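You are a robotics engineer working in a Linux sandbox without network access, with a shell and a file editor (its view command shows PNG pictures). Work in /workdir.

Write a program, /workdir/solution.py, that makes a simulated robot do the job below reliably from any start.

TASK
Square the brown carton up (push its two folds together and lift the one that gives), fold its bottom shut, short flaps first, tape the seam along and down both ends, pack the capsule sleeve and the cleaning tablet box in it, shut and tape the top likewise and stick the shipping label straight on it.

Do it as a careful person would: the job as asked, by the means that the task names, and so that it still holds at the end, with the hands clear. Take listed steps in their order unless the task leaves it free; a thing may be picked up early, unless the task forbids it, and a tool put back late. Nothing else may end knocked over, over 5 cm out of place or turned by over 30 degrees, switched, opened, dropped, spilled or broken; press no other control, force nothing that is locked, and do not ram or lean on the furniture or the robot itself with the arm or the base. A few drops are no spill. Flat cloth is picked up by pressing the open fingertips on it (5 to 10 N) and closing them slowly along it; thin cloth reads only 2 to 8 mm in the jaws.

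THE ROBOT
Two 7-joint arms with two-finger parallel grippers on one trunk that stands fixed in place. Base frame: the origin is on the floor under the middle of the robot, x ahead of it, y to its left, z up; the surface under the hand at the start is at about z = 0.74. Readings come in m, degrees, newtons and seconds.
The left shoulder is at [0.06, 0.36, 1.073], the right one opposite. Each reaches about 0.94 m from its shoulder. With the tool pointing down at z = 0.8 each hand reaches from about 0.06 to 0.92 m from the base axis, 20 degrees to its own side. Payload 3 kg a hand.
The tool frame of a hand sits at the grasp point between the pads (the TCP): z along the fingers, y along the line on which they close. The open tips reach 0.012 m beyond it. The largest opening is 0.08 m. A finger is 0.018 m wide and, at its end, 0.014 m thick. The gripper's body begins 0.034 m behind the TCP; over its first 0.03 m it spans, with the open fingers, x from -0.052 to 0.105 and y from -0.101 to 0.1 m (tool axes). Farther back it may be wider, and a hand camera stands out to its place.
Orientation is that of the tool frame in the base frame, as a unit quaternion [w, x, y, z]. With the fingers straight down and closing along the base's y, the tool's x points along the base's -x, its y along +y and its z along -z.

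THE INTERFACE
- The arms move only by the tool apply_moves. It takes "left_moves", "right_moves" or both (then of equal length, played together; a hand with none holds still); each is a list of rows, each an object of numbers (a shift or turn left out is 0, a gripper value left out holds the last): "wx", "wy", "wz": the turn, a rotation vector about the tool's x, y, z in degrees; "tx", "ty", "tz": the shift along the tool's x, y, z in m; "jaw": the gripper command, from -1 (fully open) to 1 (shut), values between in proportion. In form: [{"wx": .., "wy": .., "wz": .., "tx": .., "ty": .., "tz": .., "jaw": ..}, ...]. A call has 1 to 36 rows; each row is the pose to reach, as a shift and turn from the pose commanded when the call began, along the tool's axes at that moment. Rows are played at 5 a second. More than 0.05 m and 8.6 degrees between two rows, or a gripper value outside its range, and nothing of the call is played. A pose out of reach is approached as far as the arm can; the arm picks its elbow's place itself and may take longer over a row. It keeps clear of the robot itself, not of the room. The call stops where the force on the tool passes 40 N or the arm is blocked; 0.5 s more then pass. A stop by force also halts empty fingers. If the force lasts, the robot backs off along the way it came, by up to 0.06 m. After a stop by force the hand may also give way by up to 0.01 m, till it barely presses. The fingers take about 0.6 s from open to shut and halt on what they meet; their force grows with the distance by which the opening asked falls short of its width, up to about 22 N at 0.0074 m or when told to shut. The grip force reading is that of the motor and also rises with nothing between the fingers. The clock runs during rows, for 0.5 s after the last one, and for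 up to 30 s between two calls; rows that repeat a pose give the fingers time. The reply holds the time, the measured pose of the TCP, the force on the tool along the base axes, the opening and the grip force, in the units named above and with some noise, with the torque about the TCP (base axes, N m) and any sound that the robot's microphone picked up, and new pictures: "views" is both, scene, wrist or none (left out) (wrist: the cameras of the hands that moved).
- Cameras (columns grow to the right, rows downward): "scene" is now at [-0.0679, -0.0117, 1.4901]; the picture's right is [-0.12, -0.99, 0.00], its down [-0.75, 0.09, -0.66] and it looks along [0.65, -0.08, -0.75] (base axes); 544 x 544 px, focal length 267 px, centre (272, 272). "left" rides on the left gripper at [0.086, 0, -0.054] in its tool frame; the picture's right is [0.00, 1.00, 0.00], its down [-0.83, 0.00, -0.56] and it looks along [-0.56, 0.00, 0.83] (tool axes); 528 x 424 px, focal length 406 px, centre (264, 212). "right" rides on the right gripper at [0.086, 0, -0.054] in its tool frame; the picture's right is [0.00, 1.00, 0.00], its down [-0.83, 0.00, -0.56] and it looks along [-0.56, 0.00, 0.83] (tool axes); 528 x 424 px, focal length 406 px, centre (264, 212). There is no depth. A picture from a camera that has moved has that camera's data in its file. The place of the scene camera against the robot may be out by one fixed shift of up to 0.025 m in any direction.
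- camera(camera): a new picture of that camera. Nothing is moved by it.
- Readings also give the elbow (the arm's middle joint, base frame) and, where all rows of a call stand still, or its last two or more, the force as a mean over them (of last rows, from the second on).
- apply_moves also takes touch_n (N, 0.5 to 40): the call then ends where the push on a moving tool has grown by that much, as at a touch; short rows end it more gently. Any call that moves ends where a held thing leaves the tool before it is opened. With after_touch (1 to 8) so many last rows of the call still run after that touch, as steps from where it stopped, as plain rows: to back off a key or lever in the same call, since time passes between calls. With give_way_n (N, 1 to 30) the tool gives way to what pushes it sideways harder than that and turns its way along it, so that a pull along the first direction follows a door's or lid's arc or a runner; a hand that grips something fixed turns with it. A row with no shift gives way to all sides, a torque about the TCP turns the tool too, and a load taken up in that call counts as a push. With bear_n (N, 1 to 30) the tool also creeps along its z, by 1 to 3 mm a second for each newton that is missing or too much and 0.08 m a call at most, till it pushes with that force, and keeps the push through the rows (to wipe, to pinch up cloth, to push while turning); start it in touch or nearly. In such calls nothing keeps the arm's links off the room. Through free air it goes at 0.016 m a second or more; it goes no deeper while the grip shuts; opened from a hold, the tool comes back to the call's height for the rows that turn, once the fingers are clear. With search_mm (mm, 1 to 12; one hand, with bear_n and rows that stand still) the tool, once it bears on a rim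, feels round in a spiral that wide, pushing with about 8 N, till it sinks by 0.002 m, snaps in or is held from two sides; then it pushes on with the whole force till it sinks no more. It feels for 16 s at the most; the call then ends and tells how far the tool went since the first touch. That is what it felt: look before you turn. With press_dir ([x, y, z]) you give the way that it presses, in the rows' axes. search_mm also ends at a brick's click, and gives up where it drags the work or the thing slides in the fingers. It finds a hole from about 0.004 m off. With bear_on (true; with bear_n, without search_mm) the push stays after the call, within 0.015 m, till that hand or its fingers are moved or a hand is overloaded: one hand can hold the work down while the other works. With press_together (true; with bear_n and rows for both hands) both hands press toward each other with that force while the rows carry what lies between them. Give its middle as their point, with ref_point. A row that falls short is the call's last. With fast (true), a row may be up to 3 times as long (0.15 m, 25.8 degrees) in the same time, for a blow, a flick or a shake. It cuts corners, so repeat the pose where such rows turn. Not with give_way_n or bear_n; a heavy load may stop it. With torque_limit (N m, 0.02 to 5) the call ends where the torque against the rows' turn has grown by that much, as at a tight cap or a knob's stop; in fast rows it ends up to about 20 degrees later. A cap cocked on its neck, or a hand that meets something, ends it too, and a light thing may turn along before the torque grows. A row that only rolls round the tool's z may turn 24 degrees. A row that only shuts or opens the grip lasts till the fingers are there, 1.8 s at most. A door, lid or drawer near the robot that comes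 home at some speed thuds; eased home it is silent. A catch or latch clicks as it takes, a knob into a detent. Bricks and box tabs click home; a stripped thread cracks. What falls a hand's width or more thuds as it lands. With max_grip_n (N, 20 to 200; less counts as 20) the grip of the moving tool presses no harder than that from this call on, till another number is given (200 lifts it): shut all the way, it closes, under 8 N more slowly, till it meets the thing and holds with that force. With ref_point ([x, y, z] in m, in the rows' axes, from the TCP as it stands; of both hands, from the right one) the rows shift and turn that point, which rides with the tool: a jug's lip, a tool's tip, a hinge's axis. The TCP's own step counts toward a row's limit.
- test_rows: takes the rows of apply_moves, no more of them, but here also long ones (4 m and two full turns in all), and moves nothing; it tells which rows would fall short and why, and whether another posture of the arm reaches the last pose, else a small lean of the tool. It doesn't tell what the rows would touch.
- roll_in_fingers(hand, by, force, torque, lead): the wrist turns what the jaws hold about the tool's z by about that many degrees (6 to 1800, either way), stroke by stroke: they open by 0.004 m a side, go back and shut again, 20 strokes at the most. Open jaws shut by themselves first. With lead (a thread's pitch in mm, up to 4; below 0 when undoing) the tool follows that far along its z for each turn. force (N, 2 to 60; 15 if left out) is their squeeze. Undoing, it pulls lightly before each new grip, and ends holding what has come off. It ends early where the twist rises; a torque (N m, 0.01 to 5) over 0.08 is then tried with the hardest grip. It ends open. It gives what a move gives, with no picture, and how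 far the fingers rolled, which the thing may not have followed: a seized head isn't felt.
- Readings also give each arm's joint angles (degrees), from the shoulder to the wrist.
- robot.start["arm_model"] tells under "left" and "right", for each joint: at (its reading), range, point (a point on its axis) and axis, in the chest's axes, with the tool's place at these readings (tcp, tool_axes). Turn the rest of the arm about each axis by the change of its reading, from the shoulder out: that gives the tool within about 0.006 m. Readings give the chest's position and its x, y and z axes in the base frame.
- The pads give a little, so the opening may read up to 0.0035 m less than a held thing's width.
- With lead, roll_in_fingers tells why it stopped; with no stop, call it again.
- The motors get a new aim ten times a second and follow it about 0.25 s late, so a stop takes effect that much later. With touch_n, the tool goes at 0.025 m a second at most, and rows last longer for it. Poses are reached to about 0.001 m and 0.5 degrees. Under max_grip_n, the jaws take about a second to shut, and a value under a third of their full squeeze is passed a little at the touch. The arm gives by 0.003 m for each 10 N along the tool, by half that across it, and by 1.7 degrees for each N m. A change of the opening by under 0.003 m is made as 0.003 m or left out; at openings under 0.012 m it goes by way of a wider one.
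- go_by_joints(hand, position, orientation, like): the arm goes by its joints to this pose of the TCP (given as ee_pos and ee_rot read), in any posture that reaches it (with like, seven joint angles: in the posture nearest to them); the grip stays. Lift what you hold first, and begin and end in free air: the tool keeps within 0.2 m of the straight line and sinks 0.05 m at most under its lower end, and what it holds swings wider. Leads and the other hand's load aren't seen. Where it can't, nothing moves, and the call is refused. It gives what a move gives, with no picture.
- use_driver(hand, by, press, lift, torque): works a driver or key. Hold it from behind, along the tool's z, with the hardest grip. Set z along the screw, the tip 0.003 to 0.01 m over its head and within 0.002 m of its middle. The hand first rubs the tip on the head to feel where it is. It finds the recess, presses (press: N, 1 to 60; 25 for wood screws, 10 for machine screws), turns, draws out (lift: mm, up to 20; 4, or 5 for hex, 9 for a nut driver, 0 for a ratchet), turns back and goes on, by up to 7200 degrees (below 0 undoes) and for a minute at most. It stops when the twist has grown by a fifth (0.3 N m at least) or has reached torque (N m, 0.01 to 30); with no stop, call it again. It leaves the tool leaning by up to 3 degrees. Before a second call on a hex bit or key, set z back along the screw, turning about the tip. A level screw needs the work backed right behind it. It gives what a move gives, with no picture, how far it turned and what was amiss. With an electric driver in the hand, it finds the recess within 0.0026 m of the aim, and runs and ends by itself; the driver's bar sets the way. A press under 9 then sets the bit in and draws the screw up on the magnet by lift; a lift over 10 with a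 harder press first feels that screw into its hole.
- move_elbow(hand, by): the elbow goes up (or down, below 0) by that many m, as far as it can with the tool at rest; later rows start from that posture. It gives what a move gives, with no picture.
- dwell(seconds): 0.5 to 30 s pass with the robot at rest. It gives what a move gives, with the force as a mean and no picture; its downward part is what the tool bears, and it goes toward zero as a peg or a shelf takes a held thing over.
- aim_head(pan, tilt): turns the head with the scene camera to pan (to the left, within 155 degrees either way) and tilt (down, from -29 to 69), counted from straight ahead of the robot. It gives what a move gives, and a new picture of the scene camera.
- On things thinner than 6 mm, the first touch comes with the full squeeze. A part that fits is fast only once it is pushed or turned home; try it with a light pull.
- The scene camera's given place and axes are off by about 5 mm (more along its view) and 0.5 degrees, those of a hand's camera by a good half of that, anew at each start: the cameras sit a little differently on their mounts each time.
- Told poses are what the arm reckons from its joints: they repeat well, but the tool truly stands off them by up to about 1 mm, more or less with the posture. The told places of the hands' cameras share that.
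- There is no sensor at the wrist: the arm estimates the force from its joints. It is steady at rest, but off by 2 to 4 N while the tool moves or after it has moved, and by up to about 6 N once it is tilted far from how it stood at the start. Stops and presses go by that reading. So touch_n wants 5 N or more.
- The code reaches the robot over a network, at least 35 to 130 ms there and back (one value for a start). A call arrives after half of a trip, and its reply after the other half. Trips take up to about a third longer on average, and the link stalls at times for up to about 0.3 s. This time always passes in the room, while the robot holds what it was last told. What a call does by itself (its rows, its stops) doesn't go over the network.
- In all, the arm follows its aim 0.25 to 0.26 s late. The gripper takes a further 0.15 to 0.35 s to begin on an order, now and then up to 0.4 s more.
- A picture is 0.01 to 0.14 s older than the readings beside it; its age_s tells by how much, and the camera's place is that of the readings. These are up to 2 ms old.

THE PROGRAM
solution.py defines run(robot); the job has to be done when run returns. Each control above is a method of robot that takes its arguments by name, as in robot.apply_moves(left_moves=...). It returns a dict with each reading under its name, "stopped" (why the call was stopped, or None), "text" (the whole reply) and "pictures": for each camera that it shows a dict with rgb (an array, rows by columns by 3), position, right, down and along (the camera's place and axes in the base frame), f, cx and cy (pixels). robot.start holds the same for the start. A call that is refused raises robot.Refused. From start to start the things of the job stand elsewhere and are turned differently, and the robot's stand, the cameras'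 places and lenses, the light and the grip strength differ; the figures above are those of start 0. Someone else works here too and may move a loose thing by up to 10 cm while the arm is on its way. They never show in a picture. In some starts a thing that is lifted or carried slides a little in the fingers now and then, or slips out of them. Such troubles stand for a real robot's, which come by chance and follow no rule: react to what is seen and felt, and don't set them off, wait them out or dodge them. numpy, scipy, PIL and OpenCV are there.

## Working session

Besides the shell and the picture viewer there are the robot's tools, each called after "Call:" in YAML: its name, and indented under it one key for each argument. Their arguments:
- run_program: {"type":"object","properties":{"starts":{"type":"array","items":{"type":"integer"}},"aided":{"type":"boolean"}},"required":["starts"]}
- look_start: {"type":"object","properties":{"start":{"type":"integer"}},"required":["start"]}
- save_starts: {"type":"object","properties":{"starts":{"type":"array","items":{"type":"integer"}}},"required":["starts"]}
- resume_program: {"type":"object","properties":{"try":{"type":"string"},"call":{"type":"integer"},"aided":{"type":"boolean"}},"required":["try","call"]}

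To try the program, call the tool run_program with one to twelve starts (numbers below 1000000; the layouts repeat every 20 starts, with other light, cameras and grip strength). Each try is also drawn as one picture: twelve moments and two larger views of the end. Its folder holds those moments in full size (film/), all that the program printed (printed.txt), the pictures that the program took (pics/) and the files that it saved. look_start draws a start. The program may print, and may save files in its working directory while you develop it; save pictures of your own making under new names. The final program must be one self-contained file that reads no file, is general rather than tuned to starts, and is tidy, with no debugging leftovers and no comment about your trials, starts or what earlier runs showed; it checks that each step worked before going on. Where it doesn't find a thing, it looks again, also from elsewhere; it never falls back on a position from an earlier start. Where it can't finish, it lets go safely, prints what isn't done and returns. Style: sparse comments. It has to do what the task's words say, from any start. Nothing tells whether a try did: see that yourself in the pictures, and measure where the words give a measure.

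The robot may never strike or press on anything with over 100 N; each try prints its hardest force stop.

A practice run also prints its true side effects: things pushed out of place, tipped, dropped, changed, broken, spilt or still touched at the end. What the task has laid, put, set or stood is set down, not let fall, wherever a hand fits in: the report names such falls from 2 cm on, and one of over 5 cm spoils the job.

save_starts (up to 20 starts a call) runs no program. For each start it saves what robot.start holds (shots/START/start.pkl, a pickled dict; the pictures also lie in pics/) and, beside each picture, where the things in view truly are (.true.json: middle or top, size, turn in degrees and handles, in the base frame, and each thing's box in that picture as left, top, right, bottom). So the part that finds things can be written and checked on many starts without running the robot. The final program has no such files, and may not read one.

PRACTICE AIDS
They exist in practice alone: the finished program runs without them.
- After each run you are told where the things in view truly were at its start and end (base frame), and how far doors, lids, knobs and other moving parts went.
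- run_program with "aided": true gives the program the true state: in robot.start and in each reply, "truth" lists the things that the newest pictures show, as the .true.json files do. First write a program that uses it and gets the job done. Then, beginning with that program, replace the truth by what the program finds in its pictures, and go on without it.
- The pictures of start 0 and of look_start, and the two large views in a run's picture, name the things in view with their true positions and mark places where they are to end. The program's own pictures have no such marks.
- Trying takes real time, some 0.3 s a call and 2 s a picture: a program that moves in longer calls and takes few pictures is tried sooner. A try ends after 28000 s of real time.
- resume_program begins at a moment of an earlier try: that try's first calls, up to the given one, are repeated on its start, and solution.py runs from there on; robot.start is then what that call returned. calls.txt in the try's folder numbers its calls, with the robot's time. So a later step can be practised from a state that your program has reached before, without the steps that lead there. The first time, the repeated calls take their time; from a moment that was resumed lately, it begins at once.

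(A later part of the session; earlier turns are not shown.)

```bash
cd /workdir && cat src/c_vision.py
```

```text
CAMERA_AT = V(0.086, 0, -0.054)
CAMERA_AXES = np.array([[0, 1, 0], [-0.8264, 0, -0.5631], [-0.5631, 0, 0.8264]])
# Two edges at which a finger's dark tip meets its white shank: tool frame, y from the pad.
FINGER_EDGES = np.array([[[0.009, 0.0091, 0.0093], [0.009, 0.0091, -0.0053]], [[0.009, 0.008, -0.0053], [0.0, 0.0082, -0.0053]]])


def disc(x, y, radius, zs):
    return np.array([(x + radius * np.cos(a), y + radius * np.sin(a), z) for a in np.arange(16) * np.pi / 8 for z in zs])


def flat_shape():
    return [block((-0.121, 0.121), (-0.1715, 0.1715), (TABLE, TABLE + 0.008))]


def tube_shape(lean=0.0, far=0.121):
    points = block((-0.121, far), (-HALF[1], HALF[1]), (TABLE, TABLE + 2 * HALF[0]))
    return [points + np.outer(points[:, 2] - LYING, np.tan(np.radians(lean)) * Y)]


def box_shape(z, short=90.0, long=90.0):
    """The standing carton with its middle at height z and its upper flaps folded in by these angles."""
    parts = [block((-HALF[0], HALF[0]), (-HALF[1], HALF[1]), (TABLE, z + 0.05))]
    for angle, out, reach, width, up in ((short, Y, 0.1025, 0.068, 0.0465), (long, X, 0.0725, 0.1, 0.051)):
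        a = np.radians(min(angle, 90))
        for s in (-1, 1):
            parts.append(np.array([(z + up + d * np.cos(a)) * Z + s * (reach - d * np.sin(a)) * out + w * np.cross(Z, out)
                                   for d in (0, FLAP) for w in (-width, width)]))
    return parts


def gun_shape():
    return [block((-0.058, 0.069), (-0.01, 0.01), (TABLE + 0.016, TABLE + 0.042)), disc(0.13, 0.026, 0.037, [TABLE + 0.055])]


def gun_body():
    return [block((-0.06, 0.09), (-0.012, 0.015), (TABLE, TABLE + 0.045)), disc(0.13, 0.026, 0.054, (TABLE, TABLE + 0.058)),
            block((0.17, 0.247), (-0.045, -0.005), (TABLE, TABLE + 0.058))]


def fallen(points, lie):
    """Points of the gun, moved to how it lies after a fall: (x, y, yaw, z, pitch, roll)."""
    return placed((points - GUN_Z * Z) @ (rot(Y, lie[4]) @ rot(X, lie[5])).T + lie[3] * Z, lie)


def goods_shape(name):
    length, width, height = SIZE[name]
    return [block((-length / 2, length / 2), (-width / 2, width / 2), (TABLE, TABLE + height))]


def label_shape(z=LABEL_Z):
    return [block((-LABEL_HALF[0], LABEL_HALF[0]), (-LABEL_HALF[1], LABEL_HALF[1]), [z])]


def feeder_shape():
    return [block((-0.034, 0.086), (-0.059, 0.059), (TABLE, LABEL_Z - 0.001))] + label_shape()


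def within(x, low, high, soft=0.05):
    return np.clip(0.5 + np.minimum(x - low, high - x) / (2 * soft), 0, 1)


def climb(score, start, stride, halvings):
    at, stride = np.array(start, float), np.array(stride, float)
    best = score(at)
    for _ in range(halvings):
        for _ in range(12):
            before = best
            for move in filter(any, (*np.diag(stride), *np.diag(-stride))):
                rating = score(at + move)
                if rating > best:
                    at, best = at + move, rating
            if best == before:
                break
        stride /= 2
    return at, best


def greys(picture, blur):
    return cv2.GaussianBlur(np.log(picture["rgb"].astype(np.float32).mean(2) + 8), (0, 0), blur)


def pixels_at(image, picture, rays):
    pixels = rays[..., :2] / rays[..., 2:] * picture["f"] + (picture["cx"], picture["cy"]) - 0.5
    return cv2.remap(image, np.float32(pixels), None, cv2.INTER_LINEAR, borderMode=cv2.BORDER_REPLICATE)


class Lens:
    """What is learnt about one camera: the table's tint in it, and how it sits off its told place."""

    def __init__(self):
        self.tint, self.shift, self.tilt = None, np.zeros(3), np.eye(3)

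    def place(self, picture):
        told = np.array([picture["right"], picture["down"], picture["along"]], float)
        return np.array(picture["position"]) + self.shift @ told, self.tilt @ told

    def calibrate(self, pictures, gap):
        for _ in range(2):
            self.find_shift(pictures, gap)
            self.find_tilt(pictures)
        self.find_shift(pictures, gap)

    def find_shift(self, pictures, gap):
        picture, grey = pictures[0], np.mean([greys(picture, 0.8) for picture in pictures], 0)
        edge = np.vstack([np.linspace(*ends, 16)[1:-1] for ends in FINGER_EDGES]) + gap / 2 * Y
        sides = [(np.vstack([edge + k * Y, (edge + k * Y) * (1, -1, 1)]) - CAMERA_AT) @ CAMERA_AXES.T for k in (4e-4, -4e-4)]

        def contrast(shifts):
            light, dark = (pixels_at(grey, picture, (points - np.reshape(shifts, (-1, 1, 3))) @ self.tilt.T) for points in sides)
            return np.clip(light - dark, -1, 1.2).mean(1)

        across = np.linspace(-0.007, 0.007, 29)
        shifts = block(across, across, 2 * across)
        shift, rating = climb(lambda v: contrast(v)[0], shifts[contrast(shifts).argmax()], (3e-4, 3e-4, 6e-4), 4)
        if rating > 0.4:
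            self.shift = shift

    def find_tilt(self, pictures):
        """Two pictures from one place, rolled about the line of sight, agree only under the true tilt."""
        details = [greys(picture, 1.2) - greys(picture, 5) for picture in pictures]
        (eye, axes_now), across = self.place(pictures[0]), np.linspace(-0.36, 0.36, 140)
        rays = block(across, across, [1])
        rays = rays[np.hypot(*rays.T[:2]) < 0.36] @ axes_now
        points = eye + rays * (TABLE - eye[2]) / rays[:, 2:]

        def agreement(angles):
            self.tilt = rot(X, angles[0]) @ rot(Y, angles[1])
            places = [self.place(picture) for picture in pictures]
            return np.corrcoef([pixels_at(detail, picture, (points[None] - at) @ turn.T)[0]
                                for detail, picture, (at, turn) in zip(details, pictures, places)])[0, 1]

        angles, rating = climb(agreement, (0, 0), (0.3, 0.3), 6)
        agreement(angles * (rating > 0.5))


class View:
    def __init__(self, picture, lens, edge=0.0, gap=0.08):
        self.eye, self.axes = lens.place(picture)
        self.f, self.centre = picture["f"], V(picture["cx"], picture["cy"]) - 0.5
        self.rgb = rgb = cv2.GaussianBlur(picture["rgb"].astype(np.float32), (0, 0), 0.7) + 4
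        self.shape = rgb.shape[:2]
        tint = np.log(rgb[..., ::2] / rgb[..., 1:2])
        ground = self.on_plane(np.dstack(np.indices(self.shape)[::-1]), TABLE)
        fingers = [block((-0.011, 0.011), (s * (gap / 2 - 0.003), s * (gap / 2 + 0.024)), (0.014, -0.034)) for s in (-1, 1)]
        fingers = self.draw([self.eye + ((part - CAMERA_AT) @ CAMERA_AXES.T - lens.shift) @ self.axes for part in fingers], (0, 0, 0))
        self.over_table = (ground[..., 0] > edge) & (fingers == 0)
        if lens.tint is None:
            sample = tint[(abs(ground[..., 0] - 0.6) < 0.22) & (abs(ground[..., 1]) < 0.6)]
            sample = sample[within(sample[:, 1] - sample[:, 0], 0.1, 0.7) > 0.5]
            lens.tint = np.median(sample, 0)
            for _ in range(3):
                lens.tint = np.median(sample[np.linalg.norm(sample - lens.tint, axis=1) < 0.1], 0)
        red, blue = np.moveaxis(tint - lens.tint, 2, 0)
        overexposed = rgb[..., 2] > 254
        self.table = within(red, -0.17, 0.07, 0.025) * np.maximum(within(blue, -0.07, 0.2, 0.025), overexposed)
        self.light = rgb[..., 1] / min(165, np.median(rgb[..., 1][self.table >= min(0.5, self.table.max())]))
        neutral = within(red, 0.05, 0.3, 0.025) * within(blue, -0.32, -0.05, 0.025)
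        bright = within(self.light, 1.35, 9, 0.15)
        self.colours = {
            CARTON: within(red, 0.2, 0.85) * within(blue, -1.6, -0.3),
            GUN: within(red, 0.88, 3, 0.1) * within(blue, -0.62, 0.1, 0.1),
            "purple": within(red, 0.25, 2) * within(blue, 0.1, 2),
            "stripe": within(red, -3, -0.3) * within(blue, 0.1, 2),
            "grey": neutral,
            LABEL: neutral * bright}
        glare = bright * within(red, 0.05, 0.6) * within(blue, -0.28, 2)
        self.colours[SLEEVE] = np.maximum(self.colours["purple"], glare)
        self.colours[TABLETS] = np.maximum(within(red, -3, -0.17), neutral * within(self.light, 0.55, 9, 0.1))
        scale = self.f / abs(self.eye[2] - TABLE)
        inner = ndimage.distance_transform_edt(cv2.blur(self.table, (5, 5)) < 0.5) > 0.07 * scale
        large = ndimage.distance_transform_edt(~inner) < 0.07 * scale + 2 if inner.any() else inner
        beside_paper = ndimage.distance_transform_edt(cv2.blur(neutral, (5, 5)) < 0.7) < 0.03 * scale
        self.weights = {SLEEVE: 1 - 0.5 * glare, CARTON: 1 - 0.7 * beside_paper}
        self.colours[TABLETS] = np.maximum(self.colours[TABLETS] * ~large, within(red, -3, -0.17))
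        for name, size in ((SLEEVE, 0.008), (TABLETS, 0.005), (LABEL, 0.008)):
            k = int(size * scale) // 2 * 2 + 3
            self.colours[name] = cv2.morphologyEx(self.colours[name], cv2.MORPH_CLOSE, np.ones((k, k)))

    def project(self, points):
        d = (points - self.eye) @ self.axes.T
        return self.centre + self.f * d[..., :2] / np.maximum(d[..., 2:], 0.02)

    def on_plane(self, pixels, z):
        rays = (pixels - self.centre) / self.f @ self.axes[:2] + self.axes[2]
        return self.eye + rays * (z - self.eye[2]) / np.minimum(rays[..., 2:], -1e-3)

    def sample(self, image, points):
        return cv2.remap(np.float32(image), np.float32(self.project(points)), None, cv2.INTER_LINEAR)

    def draw(self, parts, place):
        mask = np.zeros(self.shape, np.uint8)
        for part in parts:
            cv2.fillConvexPoly(mask, cv2.convexHull(np.int32(16 * self.project(placed(part, place)))), 1, shift=4)
        return mask

    def total(self, image, parts, place=(0, 0, 0)):
        mask = self.draw(parts, place)
        return cv2.mean(image, mask)[0] * cv2.countNonZero(mask)

    def evidence(self, colour):
        """For each pixel, how much it speaks for (above 0) or against a thing of this colour being there."""
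        own, weight = self.colours[colour], self.weights.get(colour, 1)
        against = {LABEL: 1.0, CARTON: 0.25 + 0.75 * np.maximum(self.table, self.colours["grey"])}.get(colour, 0.25 + 0.75 * self.table)
        return cv2.GaussianBlur(np.float32((own * weight - (1 - own) * against) * self.over_table), (0, 0), 1.0)

    def fit(self, colour, shape, guesses, stride=(0.016, 0.016, 8), halvings=7, whole=True):
        """Lays the outline of shape(*rest) over that colour. Gives (x, y, yaw, *rest) and the match. Near ties go to the first guess."""
        evidence = self.evidence(colour)

        def score(v):
            return self.total(evidence, shape(*v[3:]), v)

        results = [climb(score, guess, stride, 2) for guess in guesses]
        rough = max(results, key=lambda result: result[1] * (1.012 if result is results[0] else 1))[0]
        best = climb(score, rough, np.array(stride) / 4, halvings - 2)[0]
        parts = shape(*best[3:])
        return best, self.match(colour, parts, best) * (self.share_seen(parts, best) if whole else 1)

    def match(self, colour, parts, place):
        inside, own = self.draw(parts, place), np.float32(self.colours[colour])
        rim = cv2.dilate(inside, np.ones((11, 11))) - cv2.dilate(inside, np.ones((3, 3)))
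        return cv2.mean(own, inside * self.over_table)[0] * (1 - cv2.mean(own, rim * self.over_table)[0])

    def share_seen(self, parts, place):
        pixels = self.project(placed(np.vstack(parts), place))
        return np.mean(np.all((pixels > -10) & (pixels < V(*self.shape[::-1]) + 10), axis=1))

    def holds(self, name, carton):
        opening = self.draw([block((-0.07, 0.07), (-0.1, 0.1), [UPRIGHT + 0.05])], carton)
        colour = self.colours["purple"] if name == SLEEVE else self.colours["grey"] * (self.light > 0.4)
        return cv2.mean(np.float32(colour), opening)[0] > 0.045

    def tape_contrast(self, carton, side, z):
        """How much the middle of an end wall differs in colour from its flanks at this height."""
        def colour(xs):
            points = placed(block(xs, [side * HALF[1]], z + np.linspace(-0.005, 0.005, 11)), carton)
            return np.log(self.sample(self.rgb, points[None])[0].mean(0))

        middle, flank = np.linspace(-0.01, 0.01, 21), np.linspace(0.04, 0.055, 16)
        return np.linalg.norm(colour(middle) - (colour(flank) + colour(-flank)) / 2)

    def table_starts(self):
        """For lines across the table, the x at which its top begins."""
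        xs, ys = np.arange(0.1, 0.5, 0.002), np.arange(-0.6, 0.5, 0.02)
        points = block(xs, ys, [TABLE]).reshape(len(xs), len(ys), 3)
        top = self.sample(self.table, points) > 0.5
        first = np.argmax(ndimage.binary_opening(top, np.ones((12, 1))), 0)
        in_sight = self.sample(np.ones(self.shape), points)[first - 4, np.arange(len(ys))] > 0.99
        return list(xs[first][in_sight & (first > 4)])

    def blobs(self, colour, z, least):
        """The middles, at height z, of the largest patches of a colour within reach."""
        mask = np.uint8((self.colours[colour] > 0.5) & self.over_table)
        _, _, stats, middles = cv2.connectedComponentsWithStats(mask)
        points = self.on_plane(middles[1:], z)
        areas = stats[1:, 4] * (np.linalg.norm(points - self.eye, axis=1) / self.f) ** 2
        good = (areas > least) & (points[:, 0] < 0.85) & (abs(points[:, 1]) < 0.65)
        return points[good][np.argsort(-areas[good])][:5]

    def search(self, name, shape):
        """Looks all over the picture for a thing. Gives the best match and its place."""
        colour, least, turns = {CARTON: (CARTON, 0.012, (-45, 0, 45)), GUN: (GUN, 0.0012, range(0, 360, 30)),
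                                SLEEVE: ("purple", 0.0004, (0, 45, 90, 135)), TABLETS: ("stripe", 0.0001, (0, 45, 90, 135)),
                                LABEL: (LABEL, 0.002, (-60, 0, 60))}[name]
        rated = [(0.0, None)]
        for middle in self.blobs(colour, np.vstack(shape())[:, 2].mean(), least):
            offset = V(0.11, 0.02, 0) * (name == GUN)
            place, match = self.fit(name, shape, [(*(middle - rot(Z, a) @ offset)[:2], a) for a in turns], halvings=6)
            place[2] = wrap(place[2], 360 if name == GUN else 180)
            if name == LABEL:
                rim = self.draw(feeder_shape(), place) - self.draw(label_shape(), place)
                match *= cv2.mean(np.float32((self.light < 1.25) & (self.colours["grey"] + (self.light < 0.45) > 0.3)), rim)[0]
            rated.append((match, place))
        return max(rated, key=lambda result: result[0])


def fit_fallen_gun(views):
    """Finds how the gun lies from the red of its handle and hub, and the table that its head hides. Also gives the match."""
    (handle, hub), head = gun_shape(), gun_body()[1:]
    images = [(view.evidence(GUN), np.float32(view.table)) for view in views]

    def reds(view, lie):
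        over, under = np.linalg.norm(fallen(V(GUN_Z + 1, GUN_Z - 1)[:, None] * Z, lie) - view.eye, axis=1)
        return [fallen(part, lie) for part in (handle, hub if over < under else hub[hub[:, 1] > 0.039] - 0.051 * Z)]

    def score(lie):
        hiding = [fallen(part, lie) for part in head]
        return sum(view.total(red, reds(view, lie)) - 0.3 * view.total(table, hiding) for view, (red, table) in zip(views, images))

    guesses = [V(*middle[:2], yaw, middle[2], pitch, roll) for view in views for pitch in (0, 12, 25, 40)
               for middle in view.blobs(GUN, GUN_Z + 0.2 * np.sin(np.radians(pitch)), 0.0006)
               for yaw in range(0, 360, 20) for roll in (0, 90, 180, 270)]
    if not guesses:
        return None, 0.0
    stride = V(0.012, 0.012, 8, 0.012, 8, 24)
    rough = [climb(score, guess, stride, 2) for guess in sorted(guesses, key=score)[-12:]]
    lie = climb(score, max(rough, key=lambda result: result[1])[0], stride / 2, 4)[0]
    return lie, sorted(view.match(GUN, reds(view, lie), (0, 0, 0)) for view in views)[-2]
```

```bash
cd /workdir && cat src/d_poses.py src/e_plan.py
```

```text
# Poses are (position, rotation) of a hand, in the axes of the thing that they work on.
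LOOKOUT = {L: (V(0.35, 0.27, 1.25), rot(Z, -12) @ rot(Y, 12) @ down()),
           R: (V(0.35, -0.39, 1.25), rot(Z, 12) @ rot(Y, 12) @ down())}
HOME = {L: (V(0.38, 0.36, 1.06), down()), R: (V(0.38, -0.46, 1.06), down())}
ASIDE = V(0.42, 0.54, 1.06), down()
GUN_GRIP, GUN_ROLLER = V(0.056, 0, 0), V(0.235, -0.033, 0)
GUN_TAIL, GUN_HUB, GUN_NOSE, HANGING_Z = V(-0.035, 0, GUN_Z), V(0.13, 0.02, GUN_Z), V(0.247, 0, GUN_Z), 1.085
GUN_TOOL = rot(Y, -17.5) @ down()
WRIST_CLEAR = (70, 25, -15, 125, 25, 0, -10), 6
ELBOW_OUT = (-90, -60, 115, 158, 120, 48, -88), 1


def on(place, pose):
    origin, K = axes(place)
    return origin + K @ pose[0], K @ pose[1]


def raised(pose, z):
    return V(*pose[0][:2], max(z, pose[0][2])), pose[1]


def touch(at, r, toward, gap=0.0, finger=0):
    """The pose in which the fingertips' leading corner, edge or face, seen along `toward`, lies at `at`."""
    corners = np.array([r @ V(x, side * (gap / 2 + y), 0.012) for x in (-0.009, 0.009) for y in (0, 0.014)
                        for side in (-1, 1) if side * finger >= 0])
    depth = corners @ toward
    weight = np.exp((depth - depth.max()) / 0.0007)
    lead = weight @ corners / weight.sum()
    return at - lead - toward * (depth.max() - lead @ toward), r


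def view_pose(h, target, distance, lean=20):
    along = unit(V(np.tan(np.radians(lean)), -0.15 * SIDE[h], -1))
    r = frame(along, Y) @ CAMERA_AXES
    return target - distance * along - r @ CAMERA_AT, r


def side_view(target, yaw):
    return target - down(yaw) @ (0.42 * CAMERA_AXES[2] + CAMERA_AT), down(yaw)


def rolled(pose, angle):
    """The hand turned about its camera's line of sight."""
    r = pose[1] @ rot(unit(CAMERA_AXES[2]), angle)
    return pose[0] + (pose[1] - r) @ CAMERA_AT, r


def square_pose(h, a, push=0.0, press=0.003):
    """The end walls have risen by a degrees. The left hand backs one fold, the right one hooks the other."""
    fold, s = V(0, 0.17 - 0.06 * ramp(a, 30, 75), TABLE), np.radians(a)
    if h == L:
        tilt, away = 7 + 23 * ramp(a, 30, 70), ramp(a, 105, 130)
        r = rot(X, -tilt) @ down(-90)
        out = max(0, 0.012 - 0.08 / np.tan(np.radians(min(a, 105)))) + 0.1 * away
        up = 0.001 + 0.018 * np.sin(np.radians(tilt)) + 0.003 * ramp(a, 15, 30) + 0.12 * away
        return fold + V(0, out, up) - r @ V(-0.009, 0, 0.012), r
    tilt = 10 - 5 * ramp(a, 55, 85) - 5 * ramp(a, 100, 120)
    r = rot(X, tilt) @ down()
    along = -0.2 - 0.14 * np.cos(s) + push + (0.002 - push) * ramp(a, 5, 30)
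    up = 0.0036 + 0.14 * np.sin(s) + (0.0035 - 0.046 * np.sin(np.radians(tilt)) - press) * ramp(a, 70, 95)
    return fold + V(0, along, up) - r @ V(0, -0.023, 0.012), r


# Quarter turns of the carton: its middle's height before and after, where it is clamped, the hands' first pitch.
FLIPS = ((LYING, UPSIDE_DOWN, V(-0.015, 0, 0.02), -30), (UPSIDE_DOWN, LYING, V(-0.03, 0, 0), -35),
         (LYING, UPRIGHT, V(-0.03, 0, 0.02), -50))


def flip_pose(h, flip, k, lift=0.0, out=-0.002):
    before, after, grip, pitch = flip
    s, a = SIDE[h], 90 * k * (before != after)
    height = TABLE + (before - TABLE) * np.cos(np.radians(a)) + (after - TABLE) * np.sin(np.radians(a)) + lift
    r = rot(Y, pitch + a) @ rot(X, s * 28) @ frame(-s * Y, Z) @ rot(X, -10 if h == L else 14)
    return touch(rot(Y, a) @ grip + V(0, s * (HALF[1] + out), height), r, -s * Y)


def flap_pose(hinge, inward, angle, r, reach, off, gap, finger=0):
    a = np.radians(angle)
    normal = np.sin(a) * Z - np.cos(a) * inward
    return touch(hinge + reach * (np.cos(a) * Z + np.sin(a) * inward) + (0.00175 + off) * normal, r, -normal, gap, finger)


def short_pose(z, h, a, off=0.0):
    s = SIDE[h]
    r = rot(X, -s * np.interp(a, (0, 90, 135), (35, 25, 20))) @ down()
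    return flap_pose(V(-0.008, s * 0.102, z + 0.0465), -s * Y, a, r, 0.038, off, 0.08, -s)


def long_pose(z, h, a, off=0.0):
    s, lean = -SIDE[h], np.interp(a, (-65, -25, 10), (0, 15, 30))
    r, hinge = rot(Y, s * lean) @ down(90 + 90 * s), V(s * 0.072, 0, z + 0.051)
    if a < -lean:
        return hinge + FLAP * rot(Y, -s * a) @ Z + r @ V(0.0105 + off, 0, 0.001), r
    return flap_pose(hinge, -s * X, a, r, np.interp(a, (40, 70), (0.058, 0.042)), off, 0.06)


def spread_pose(z, h, a, off=0.0):
    s = -SIDE[h]
    r = rot(Y, s * np.interp(a, (30, 90), (30, 18))) @ down(90 + 90 * s)
    off += 0.013 * np.tan(np.radians(max(0, 30 - a)))
    return flap_pose(V(s * 0.072, 0, z + 0.051), s * X, a, r, np.interp(a, (30, 70), (0.058, 0.05)), off, 0.06)


def hold_pose(z, along, up):
    return touch(V(0, along, z + HALF[2] + up), rot(Z, -45) @ rot(Y, -28) @ down(), -Z, 0.06)


def gun_grasp():
    return GUN_GRIP + GUN_Z * Z, GUN_TOOL


def gun_pose(z, along, up, pitch=-85, slid=0.0):
    """The roller's axis lies over the seam at y = along, `up` above the carton's top."""
    x = rot(X, -pitch) @ -Y
    gun = np.column_stack([x, np.cross(X, x), X])
    return V(0, along, z + HALF[2] + up) + gun @ (GUN_GRIP - GUN_ROLLER - slid * X), gun @ GUN_TOOL


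def gun_detour(z):
    """From the right, behind the hand that holds the flaps, to the left end wall."""
    ways = [(V(x, y, 1.065), rot(Y, a) @ GUN_TOOL) for x, y, a in ((0.12, -0.28, 45), (0.11, 0.07, 45), (0.06, 0.16, 62))]
    return ways + [gun_pose(z, 0.15, 0), gun_pose(z, 0.138, -0.045)]


def tail_pose(pitch, turn, lean=0.0):
    """The gun stands on its nose, which is the origin, and pivots in the fingers that hold its tail."""
    return rot(Y, pitch) @ (GUN_TAIL - GUN_NOSE) + (TABLE + 0.029 * np.cos(np.radians(pitch))) * Z, rot(Y, lean) @ down(turn)


def hub_pose(turn, up):
    return touch(V(0, 0, TABLE + 0.056 + up), down(turn), -Z, 0.07)


def end_view(h, z):
    r = rot(X, -20 * SIDE[h]) @ down(-90 * SIDE[h])
    return V(0, SIDE[h] * HALF[1], z + 0.02) - r @ (0.2 * CAMERA_AXES[2] + CAMERA_AT), r


def grasp_pose(name, lean=28, roll=0):
    """Near the thing's rear end and leaning back from the rest of it, or more upright and nearer its middle."""
    length, _, height = SIZE[name]
    at = V((0.016 - length / 2) * lean / 28, 0, TABLE + height / 2) + rot(X, roll) @ Z * (height / 2 - 0.004)
    return at, rot(X, roll) @ rot(Y, -lean) @ down(180)


def pack_pose(side, end, z):
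    return V(side * 0.023, -end * 0.035, z), rot(Y, -side * 6) @ down(-90 * end)


def pinch_pose(h, swing, at, pitch=45):
    """Fingers one above the other, pitched down along x and swung to their arm's side, with their tips at `at`."""
    r = frame(rot(Y, pitch) @ X, -SIDE[h] * Y) @ rot(Y, swing)
    return at - 0.012 * r[:, 2], r


def peel_poses(h, swing, label, pitch):
    """Up to the label's free end, bending it up as the fingers close, and off the feeder."""
    bent = [pinch_pose(h, swing, V(-0.019, 0, LABEL_Z + 0.005 * k) - (0.02 + 1e-4 * swing) * rot(Y, k * pitch) @ X, pitch)
            for k in np.linspace(0, 1, 8)]
    before = [shifted(bent[0], up * Z - 0.04 * rot(Y, pitch) @ X) for up in (0.04, 0)]
    return [on(label, pose) for pose in before + bent + [shifted(bent[-1], V(-0.03, 0, up)) for up in (0.06, 0.16)]]


def lay_poses(h, swing, carton):
    """The label's loose end touches down, the rest is drawn out flat, and the fingers slide off it."""
    far_end = (LABEL_ACROSS, -SIDE[h] * LABEL_HALF[0], -90 * SIDE[h])
    tips = ((0.06, 0.15), (0.058, 0.085), (0.063, 0.075), (0.078, 0.055), (0.088, 0.035), (0.09, 0.02), (0.12, 0.02), (0.14, 0.12))
    return [on(carton, on(far_end, pinch_pose(h, swing, V(-back, 0, UPRIGHT + HALF[2] + up)))) for back, up in tips]


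def dab_pose(h, along, up):
    s = SIDE[h]
    return touch(V(LABEL_ACROSS, s * along, UPRIGHT + HALF[2] + up), rot(X, -22 * s) @ down(-90 * s), -Z, 0.03)


HAND_POINTS = np.vstack([block((-0.022, 0.022), np.linspace(-0.1, 0.1, 7), (-0.036, -0.07, -0.11)),
                         block((0.05, 0.08, 0.108), (-0.013, 0.013), (-0.05, -0.082)),
                         block([-0.052], (-0.016, 0.016), (-0.043, -0.08)), disc(0, 0, 0.05, (-0.15, -0.22))[::3]])
CARRY = 0.12
CORNER, CELL, CELLS = V(0.15, -0.75, TABLE), 0.01, (80, 140, 32)
GRID = CORNER + CELL * np.moveaxis(np.indices(CELLS), 0, -1)
BODIES = {GUN: gun_body(), LABEL: feeder_shape(), CARTON: flat_shape(), **{name: goods_shape(name) for name in SIZE}}


def hand_points(poses, gap=0.0):
    points = np.vstack([HAND_POINTS, block((-0.009, 0.009), (-gap / 2 - 0.014, gap / 2 + 0.014), (0.012, -0.015))])
    return np.vstack([p + points @ r.T for p, r in poses])


def filled(corners, step=0.04):
    low, high = corners.min(0), corners.max(0)
    return block(*(np.linspace(a, b, int((b - a) / step) + 2) for a, b in zip(low, high)))


def solid(parts, place):
    taken = np.zeros(CELLS, bool)
    for part in parts:
        outline, foot = np.int32(16 * (placed(part, place) - CORNER)[:, 1::-1] / CELL), np.zeros(CELLS[:2], np.uint8)
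        cv2.fillConvexPoly(foot, cv2.convexHull(outline), 1, shift=4)
        taken |= (foot[..., None] > 0) & (GRID[..., 2] < part[:, 2].max() + CELL / 2)
    return taken


def traced(points):
    taken, cells = np.zeros(CELLS, bool), np.int32(np.round((points - CORNER) / CELL))
    taken[tuple(cells[np.all((cells >= 0) & (cells < CELLS), axis=1)].T)] = True
    return taken


class Room:
    """Tells how far points keep from the cells that are taken."""

    def __init__(self, *taken):
        taken = np.any(taken, axis=0)
        self.distance = CELL * (ndimage.distance_transform_edt(~taken) - ndimage.distance_transform_edt(taken))

    def clearance(self, points):
        return ndimage.map_coordinates(self.distance, ((points - CORNER) / CELL).T, order=1, mode="nearest").min()


def clutter(views, places):
    """The cells taken by things that are not part of the job. These are taken to rise backward from their foot."""
    ground, bare, covered = GRID[:, :, 0], np.zeros(CELLS[:2], bool), np.zeros(CELLS[:2], bool)
    for view in views:
        known = np.any([view.draw(BODIES[name], place) for name, place in places.items()], axis=0)
        in_sight = (cv2.dilate(np.uint8(known), np.ones((15, 15))) == 0) & view.over_table
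        bare |= view.sample(view.table * view.over_table, ground) > 0.5
        covered |= view.sample(in_sight, ground) > 0.99
    covered = ndimage.binary_closing(ndimage.binary_opening(covered & ~bare, np.ones((2, 2))), np.ones((1, 19))) & ~bare
    height = np.zeros(CELLS[:2])
    for i in range(1, CELLS[0]):
        height[i] = covered[i] * np.clip(height[i - 1] + 1.9 * CELL, 0.025, 0.27)
    return covered[..., None] & (GRID[..., 2] - TABLE <= height[..., None])


def lying_place(bench):
    return V(bench[0] + 0.025, bench[1], 0)


def flip_sweep(flip):
    """The points that the hands and the carton take up in a quarter turn, for several shares of it."""
    before, after = flip[:2]
    body = filled(block((-0.121, 0.121), (-HALF[1], HALF[1]), (-0.07, 0.07)), 0.07)
    if before != LYING:
        body = body[body[:, 0] > -0.07] @ rot(Y, 90).T
    elif after == UPRIGHT:
        body = body[body[:, 0] < 0.07]
    sweep = {}
    for k in (0, 0.3, 0.7, 1):
        poses = [flip_pose(h, flip, k, 0.01 * (0 < k < 1), out) for h in HANDS for out in ([0] if 0 < k < 1 else (0, 0.022))]
        height = TABLE + (before - TABLE) * np.cos(k * np.pi / 2) + (after - TABLE) * np.sin(k * np.pi / 2)
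        sweep[k] = np.vstack([hand_points(poses), body @ rot(Y, 90 * k).T + height * Z])
    return sweep


GUN_POINTS = np.vstack([filled(part, 0.03) for part in BODIES[GUN][::2]] + [BODIES[GUN][1]])
FLAT_POINTS = filled(block((-0.121, 0.121), (-0.17, 0.17), [TABLE + 0.005]))
SQUARING_SWEEP = np.vstack([hand_points([square_pose(h, a, -0.012 * (a < 5)) for a in (2, 20, 45, 70, 105)], 0.046 * (h == R)) for h in HANDS])
FLIP_SWEEPS = [flip_sweep(flip) for flip in FLIPS]
BENCH_SWEEPS = [
    FLIP_SWEEPS[0][1],
    hand_points([short_pose(UPRIGHT, h, a, 0.015 * (a == 0)) for h in HANDS for a in (0, 60, 100, 139)], 0.08),
    hand_points([long_pose(UPRIGHT, h, a) for h in HANDS for a in (-80, -10, 30, 92)], 0.06),
    hand_points([spread_pose(UPRIGHT, h, a) for h in HANDS for a in (60, 115)], 0.06),
    hand_points([hold_pose(UPRIGHT, y, 0) for y in (-0.053, 0.04)] + [gun_pose(UPRIGHT, 0.138, -0.045)]),
    filled(block((-0.03, 0.03), (0.1, 0.18), (UPRIGHT - 0.01, UPRIGHT + 0.05)))]
OPEN_CARTON = [block((-0.14, 0.14), (-HALF[1], HALF[1]), (TABLE, UPRIGHT + 0.09)),
               block((-HALF[0], HALF[0]), (-0.11, 0.11), (TABLE, UPRIGHT + 0.12))]


def turning_sweeps(number, start, end):
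    return [placed(points, part_way(start, end, k)) for k, points in FLIP_SWEEPS[number].items()]


def bench_sweeps(bench):
    lying = lying_place(bench)
    return [*(placed(points, bench) for points in BENCH_SWEEPS), *turning_sweeps(1, bench, lying), *turning_sweeps(2, lying, bench)]


def opening_sweeps(start, flat, bench):
    slide = [placed(FLAT_POINTS, part_way(start, flat, k)) for k in (0.5, 0.75, 1)] * bool(np.any(start != flat))
    return [placed(SQUARING_SWEEP, flat), *turning_sweeps(0, flat, bench)[:-1], *slide]


def lack(room, points, wanted=0.025):
    return max(0.0, wanted - room.clearance(points))


def crowding(room, sweeps):
    return 40 * sum(lack(room, points) ** 2 for points in sweeps)


def stretch(carton):
    """How far the carton stands beyond the line up to which the right arm gets behind its left end with ease."""
    return max(0, carton[0] - 0.43 + 0.7 * (carton[1] + 0.085))


def choose_bench(fixed, goods, edge):
    """Where the carton stands to be shut."""
    def cost(bench):
        x, y, yaw = bench
        sweeps = bench_sweeps(bench)
        return (crowding(fixed, sweeps) + 0.1 * lack(goods, np.vstack(sweeps)) + 0.6 * stretch(bench) + 0.3 * max(0, 0.43 - x)
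                + max(0, edge + 0.095 - x) + 0.0004 * abs(yaw + 2) + 0.02 * abs(y + 0.1))

    benches = block(np.arange(0.42, 0.47, 0.005), np.arange(-0.17, -0.045, 0.01), (-8, -5, -2, 1, 4))
    return min((bench for bench in benches if stretch(bench) < 0.02), key=cost)


def choose_flat(fixed, goods, edge, start, bench):
    """Where the flat carton is squared up: where it lies, if there is room and the elbows allow it."""
    def cost(flat):
        x, y, yaw = flat
        sweeps = opening_sweeps(start, flat, bench)
        folded = max(0, 0.405 + 0.0045 * abs(yaw - 2 + 40 * min(0, y)) - x)
        overhang = max(0, edge + 0.085 + 0.0017 * abs(yaw) - x)
        moved = 0.003 * np.any(flat != start) + 0.02 * np.linalg.norm((flat - start) * (1, 1, 0.002))
        return (crowding(fixed, sweeps) + 0.1 * lack(goods, np.vstack(sweeps), 0.015) + 2 * folded + 2 * overhang
                + 0.3 * max(0, y - 0.04) + 0.01 * max(0, abs(yaw) - 20) + max(0, x - 0.51) + moved)

    rough = sorted([start, *block(np.arange(0.4, 0.505, 0.015), np.arange(-0.18, 0.07, 0.015), range(-15, 21, 5))], key=cost)
    return max((climb(lambda flat: -cost(flat), flat, (0.007, 0.007, 2), 2) for flat in rough[:8]), key=lambda result: result[1])[0]


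def grasp_points(name, lean=28, roll=0):
    pose = grasp_pose(name, lean, roll)
    return hand_points([pose, shifted(pose, 0.05 * Z)], SIZE[name][1] + 0.022)


Way = collections.namedtuple("Way", "cramped hand end lean roll onward goal")


def grasps(name, place, room, leans=(28,)):
    """The ways to take a thing, the roomiest first. `end` is its place as seen from the end that is held."""
    ways = []
    for h, end, lean, roll in itertools.product(HANDS, (place, place + V(0, 0, 180)), leans, (0, 14, -14)):
        cramped = 2 * lack(room, placed(grasp_points(name, lean, roll), end), 0.02) + 0.02 * max(0, SIDE[h] * (MIDDLE - end[1]))
        ways.append(Way(cramped + 0.0005 * abs(roll) + 0.00005 * abs(lean), h, end, lean, roll, [], None))
    return sorted(ways, key=lambda way: way.cramped)


def bearing(h, place):
    """How far a thing is from a shoulder, and by how much it is turned from pointing at it."""
    dx, dy = 0.06 - place[0], 0.36 * SIDE[h] - place[1]
    return np.hypot(dx, dy), wrap(place[2] - np.degrees(np.arctan2(dy, dx)))


def carried(h, a, b, k):
    """The place of a thing on its way from a to b, turning the way round that the wrist can go."""
    place = part_way(a, b, k)
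    place[2] += part_way(bearing(h, a)[1], bearing(h, b)[1], k) - bearing(h, place)[1]
    return place


def packings(name, start, room, carton):
    for way in grasps(name, start, room):
        goals = {heading: carton + V(0, 0, 90 * heading) for heading in (-1, 1)}
        for heading, goal in sorted(goals.items(), key=lambda item: abs(bearing(way.hand, item[1])[1])):
            over = [levelled(on(carried(way.hand, way.end, goal, k), grasp_pose(name))) for k in (0, 0.5)]
            inside = [on(carton, pack_pose(1 if name == SLEEVE else -1, heading, z)) for z in (1.03, 0.87, 0.817)]
            yield way._replace(onward=over + inside)


def parkings(name, start, now, later, swept, edge):
    """Ways to set a thing down clear of the carton's path, where it can be taken again."""
    body, hand, upright = filled(BODIES[name][0], 0.03), grasp_points(name), grasp_points(name, 0)
    ways, takes = [], grasps(name, start, now, (0, 14, -14, 28))
    for h in HANDS:
        spots = []
        for place in block(np.arange(0.28, 0.72, 0.02), MIDDLE + SIDE[h] * np.arange(-0.1, 0.51, 0.02), range(-180, 180, 30)):
            (reach, turn), points = bearing(h, place), placed(body, place)
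            to_wrist = reach + 0.17 * np.cos(np.radians(turn))
            if reach > 0.28 and to_wrist < 0.73 and abs(turn) < 95 and points[:, 0].min() > edge + 0.015 and now.clearance(points) > 0.01:
                cramped = 2 * lack(swept, points, 0.03) + lack(now, points) + lack(later, placed(hand, place), 0.03)
                spots.append((cramped + lack(now, placed(upright, place), 0.02) + 0.03 * max(0, reach - 0.55), place))
        for (cost, place), way in itertools.product(sorted(spots, key=lambda spot: spot[0])[:100], takes):
            if way.hand == h:
                effort = np.linalg.norm(wrap(place - way.end) * (0.005, 0.005, 3e-5))
                ways.append(way._replace(cramped=way.cramped + cost + effort, goal=place))
    for way in sorted(ways, key=lambda way: way.cramped):
        places, load = [carried(way.hand, way.end, way.goal, k) for k in steps(0, 1, 0.125)], np.vstack([grasp_points(name, way.lean), body])
        if min(now.clearance(placed(load + CARRY * Z, place)) for place in places) > 0.015 and now.clearance(placed(load, way.goal)) > 0.008:
            *over, pose = [on(place, grasp_pose(name, way.lean)) for place in (*places[1::2], way.goal)]
            yield way._replace(onward=[*(shifted(p, CARRY * Z) for p in over), pose, levelled(pose)])


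def taking_poses(name, way):
    return on(way.end, grasp_pose(name, way.lean, way.roll)), shifted(on(way.end, grasp_pose(name, way.lean)), CARRY * Z)


def first_in_reach(name, ways, arms):
    tried = collections.Counter()
    for way in ways:
        kind, arm = (way.hand, way.end[2], way.lean, way.roll), arms[way.hand]
        pose, lifted = taking_poses(name, way)
        if not tried[kind] and arm.posture([levelled(pose), pose, lifted])[1] < 4:
            tried[kind] = 99
        tried[kind] += 1
        if tried[kind] < 4 and arm.posture([levelled(pose), pose, lifted, *way.onward])[1] > 4:
            return way


def out_of_bounds(point, edge):
    return max(0, bearing(R, point)[0] - 0.7) + max(0, edge + 0.08 - point[0])


def hanging_route(start, end, room, edge):
    """The places through which the gun is carried while it hangs by its tail: behind the carton, if that is in the way."""
    body = fallen(GUN_POINTS, (0, 0, 0, HANGING_Z + GUN_TAIL[0], 90, 0))

    def route(v):
        return np.array([start + (*v[:2], 0), v[2:5], v[5:], end])

    def cost(v):
        places = route(v)
        sweeps = [placed(body, place) for a, b in zip(places, places[1:]) for place in np.linspace(a, b, 10)]
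        return (crowding(room, sweeps) + sum(out_of_bounds(place, edge) for place in places) + 0.05 * np.hypot(*v[:2])
                + 0.01 * np.linalg.norm(np.diff(places[:, :2], axis=0), axis=1).sum())

    guesses = [(0, 0, 0.6, start[1], start[2], 0.6, end[1], yaw) for yaw in (start[2], end[2])]
    guesses.append((0, 0, 0.6, start[1], end[2], 0.6, end[1], end[2]))
    return route(max((climb(lambda v: -cost(v), v, (0.03, 0.03, *(0.03, 0.03, 20) * 2), 2) for v in guesses), key=lambda result: result[1])[0])


def rightings(lie, goals, room, edge):
    """Ways to raise the fallen gun by its tail till it hangs, carry it to a goal and lay it down on its plate."""
    yaw, pitch, over = lie[2], lie[4], 180 * (abs(wrap(lie[5])) > 90)
    nose = fallen(GUN_TAIL, lie) - on((0, 0, yaw), tail_pose(pitch, 0))[0]
    for goal in goals:
        end = V(*placed(GUN_NOSE, goal)[:2], yaw + over + wrap(goal[2] - yaw - over))
        route, ways = hanging_route(V(*nose[:2], yaw + over), end, room, edge), []
        for turn, lean in ((0, 0), (0, 20), (0, -10), (180, 0), (180, -20), (180, 10)):
            rise = [shifted(on((0, 0, yaw), tail_pose(part_way(pitch, 90, k), turn, lean * (1 - k))), part_way(nose, (*route[0, :2], 0.02), k))
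                    for k in np.linspace(0, 1, 8)]
            carry = [on(place, (HANGING_Z * Z, down(turn - over))) for place in route]
            lay = [on(end, tail_pose(a, turn - over, -a / 2)) for a in range(70, -1, -10)]
            ways.append((rise, carry + [raised(lay[0], HANGING_Z)], lay))
        yield from sorted(ways, key=lambda way: lack(room, hand_points(way[0], 0.045)))


def roomier(lie, room, edge):
    """A place nearby at which there is room for the hand at the gun's tail."""
    hand = hand_points([(fallen(GUN_TAIL, (0, 0, 0, *lie[3:])), down())], 0.045)
    body = fallen(GUN_POINTS, (0, 0, 0, *lie[3:]))

    def cost(place):
        return (crowding(room, [placed(hand, place), placed(body, place)]) + 0.02 * np.linalg.norm((place - lie[:3]) * (1, 1, 0.002))
                + out_of_bounds(placed(GUN_TAIL, place), edge - 0.1) + out_of_bounds(placed(GUN_HUB, place), edge))

    return climb(lambda place: -cost(place), lie[:3], (0.02, 0.02, 10), 2)[0]


def choose_peeling(label, carton, room, arms, blocked):
    """The hand that takes the label, its swing and its pitch."""
    def rating(way):
        h, swing, pitch = way
        peel = peel_poses(h, swing, label, pitch)
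        margin = min(arms[h].posture(poses)[1] for poses in ([levelled(peel[0]), *peel], lay_poses(h, swing, carton)))
        by_other_arm = swing == 0 and bearing(OTHER[h], peel[0][0] - 0.25 * peel[0][1][:, 2])[0] < 0.25
        cramped = lack(room, hand_points(peel[1:3] + peel[-3:-2], 0.045), 0.02)
        return min(margin, 15) - 0.1 * swing - 15 * by_other_arm - 1500 * cramped - 50 * (way in blocked)

    return max(((h, *angles) for h in (R, L) for angles in ((0, 45), (25, 58))), key=rating)
```

Call:
resume_program:
  try: "125_start2019"
  call: 106
  aided: true

```text
start 2019: the program ran to its end; ended at 1252 s after 364 calls; force stops 0; side effects: none; picture: runs/127_start2019/film.png
truly, at the start (base frame, m): brown carton middle [0.487, 0.054, 0.742], turned -67.0 degrees; capsule sleeve middle [0.706, 0.147, 0.76], turned -70.0 degrees; brown carton inside top [0.446, 0.037, 0.813], turned -67.0 degrees; cleaning tablet box middle [0.697, -0.166, 0.757], turned 49.0 degrees; shipping label middle [0.539, 0.261, 0.815], turned -57.0 degrees; label feeder middle [0.561, 0.275, 0.777], turned -57.0 degrees; brown carton back bottom flap middle [0.463, -0.108, 0.751], turned to 0.0 degrees (shut 90.0, open 0.0); brown carton back wall middle [0.542, -0.074, 0.751], turned to 178.0 degrees (shut 90.0, open 0.0); red tape gun middle [0.576, -0.333, 0.769], turned 3.0 degrees; long dark post middle [0.665, 0.505, 0.832], turned -90.0 degrees; brown carton back top flap middle [0.622, -0.04, 0.751], turned to 0.0 degrees (shut 90.0, open 0.0); brown carton front bottom flap middle [0.408, 0.02, 0.742], turned to 0.0 degrees (shut 90.0, open 0.0); brown carton left top flap middle [0.551, 0.115, 0.748], turned to 0.0 degrees (shut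 90.0, open 0.0); long dark post middle [0.665, 0.555, 0.832], turned -90.0 degrees; brown carton left bottom flap middle [0.4, 0.049, 0.748], turned to 0.0 degrees (shut 90.0, open 0.0); brass thumb nut middle [0.585, 0.51, 0.75], turned -90.0 degrees
truly, at the end (base frame, m): brown carton middle [0.347, -0.055, 0.861], turned -88.0 degrees; capsule sleeve middle [0.44, 0.381, 0.76], turned -90.0 degrees; brown carton inside top [0.419, -0.053, 0.906], turned -88.0 degrees; cleaning tablet box middle [0.811, -0.224, 0.757], turned 164.0 degrees; shipping label middle [0.539, 0.261, 0.815], turned -57.0 degrees; label feeder middle [0.561, 0.275, 0.777], turned -57.0 degrees; folded orange t-shirt middle [0.566, -0.596, 0.791], turned -100.0 degrees; folded orange t-shirt middle [0.568, -0.576, 0.771], turned -95.0 degrees; brown carton right wall middle [0.423, -0.158, 0.861], turned to 87.2 degrees (shut 90.0, open 0.0); brown carton left wall middle [0.415, 0.046, 0.861], turned to 87.2 degrees (shut 90.0, open 0.0); brown carton right bottom flap middle [0.423, -0.122, 0.908], turned to 90.9 degrees (shut 90.0, open 0.0); folded orange t-shirt middle [0.57, -0.548, 0.75], turned -93.0 degrees; red tape gun middle [0.529, -0.256, 0.789], turned 69.0 degrees; brown carton left bottom flap middle [0.415, 0.01, 0.907], turned to 91.9 degrees (shut 90.0, open 0.0); brass thumb nut middle [0.585, 0.51, 0.75], turned -90.0 degrees; long dark post middle [0.665, 0.555, 0.832], turned -90.0 degrees
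truly, parts that move: brown carton back bottom flap turns from 90 (shut) to 0 (open) degrees: 0 at the start, 0 to 90.4 on the way, 53.2 at the end; brown carton back wall turns from 90 (shut) to 0 (open) degrees: 178 at the start, 48.1 to 178 on the way, 92.8 at the end; brown carton back top flap turns from 90 (shut) to 0 (open) degrees: 0 at the start, 0 to 1.6 on the way, 0.5 at the end; brown carton front bottom flap turns from 90 (shut) to 0 (open) degrees: 0 at the start, 0 to 90.4 on the way, 53.2 at the end; brown carton left top flap turns from 90 (shut) to 0 (open) degrees: 0 at the start, 0 to 0 on the way, -0 at the end; brown carton left bottom flap turns from 90 (shut) to 0 (open) degrees: 0 at the start, 0 to 151.5 on the way, 91.9 at the end; brown carton left wall turns from 90 (shut) to 0 (open) degrees: 2 at the start, 2 to 131.9 on the way, 87.2 at the end; brown carton front top flap turns from 90 (shut) to 0 (open) degrees: 0 at the start, 0 to 1.9 on the way, 1.2 at the end
353 0.492 -0.348 68 z0.773 p-20 r-93 m0.73 4 | true 0.493 -0.346 69 z0.772 tilt 90
  ! 355 stopped in row 12 (right hand): the force on the tool changed by as much as was asked; the commanded
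  ! 357 stopped in row 5 (right hand): the force on the tool changed by as much as was asked; the commanded 
  fallen 371 0.493 -0.348 68 z0.772 p-21 r-93 m0.73 4 | true 0.494 -0.345 69 z0.772 tilt 90
  ! 373 stopped in row 12 (right hand): the force on the tool changed by as much as was asked; the commanded
  ! 375 stopped in row 5 (right hand): the force on the tool changed by as much as was asked; the commanded 
  fallen 389 0.494 -0.348 69 z0.772 p-21 r-93 m0.73 4 | true 0.494 -0.346 69 z0.772 tilt 90
  ! 391 stopped in row 12 (right hand): the force on the tool changed by as much as was asked; the commanded
  ! 393 stopped in row 6 (right hand): the force on the tool changed by as much as was asked; the commanded 
  fallen 407 0.494 -0.347 69 z0.773 p-21 r-93 m0.75 4 | true 0.494 -0.347 69 z0.772 tilt 90
  ! 409 stopped in row 12 (right hand): the force on the tool changed by as much as was asked; the commanded
  ! 411 stopped in row 6 (right hand): the force on the tool changed by as much as was asked; the commanded 
  fallen 425 0.494 -0.348 69 z0.772 p-21 r-92 m0.70 4 | true 0.494 -0.346 69 z0.772 tilt 90
  ! 427 stopped in row 12 (right hand): the force on the tool changed by as much as was asked; the commanded
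  ! 429 stopped in row 6 (right hand): the force on the tool changed by as much as was asked; the commanded 
  fallen 443 0.495 -0.348 69 z0.772 p-20 r-93 m0.72 4 | true 0.494 -0.346 70 z0.772 tilt 90
  ! 445 stopped in row 12 (right hand): the force on the tool changed by as much as was asked; the commanded
  ! 447 stopped in row 7 (right hand): the force on the tool changed by as much as was asked; the commanded 
  fallen 461 0.494 -0.348 70 z0.771 p-22 r-93 m0.71 4 | true 0.494 -0.346 70 z0.772 tilt 90
  ! 463 stopped in row 12 (right hand): the force on the tool changed by as much as was asked; the commanded
  ! 465 stopped in row 6 (right hand): the force on the tool changed by as much as was asked; the commanded 
  MOVED gun calls 466 467 t1245 [ 0.534 -0.243  0.799] [ 0.529 -0.256  0.789] tcp 0.06>0.12
  FAILED the tape gun isn't back in its place
  TROUBLE c467 ['recover', 'fetch_gun']
[(array([0.38, 0.36, 1.06]), [-1.7, -41.6, 1.5, 158.0, 1.3, 63.8, -1.0]), (array([ 0.55 , -0.209,  0.903]), [19.1, 9.3, -1.9, 134.5, -0.1, 36.6, -142.1])]
END 7
```

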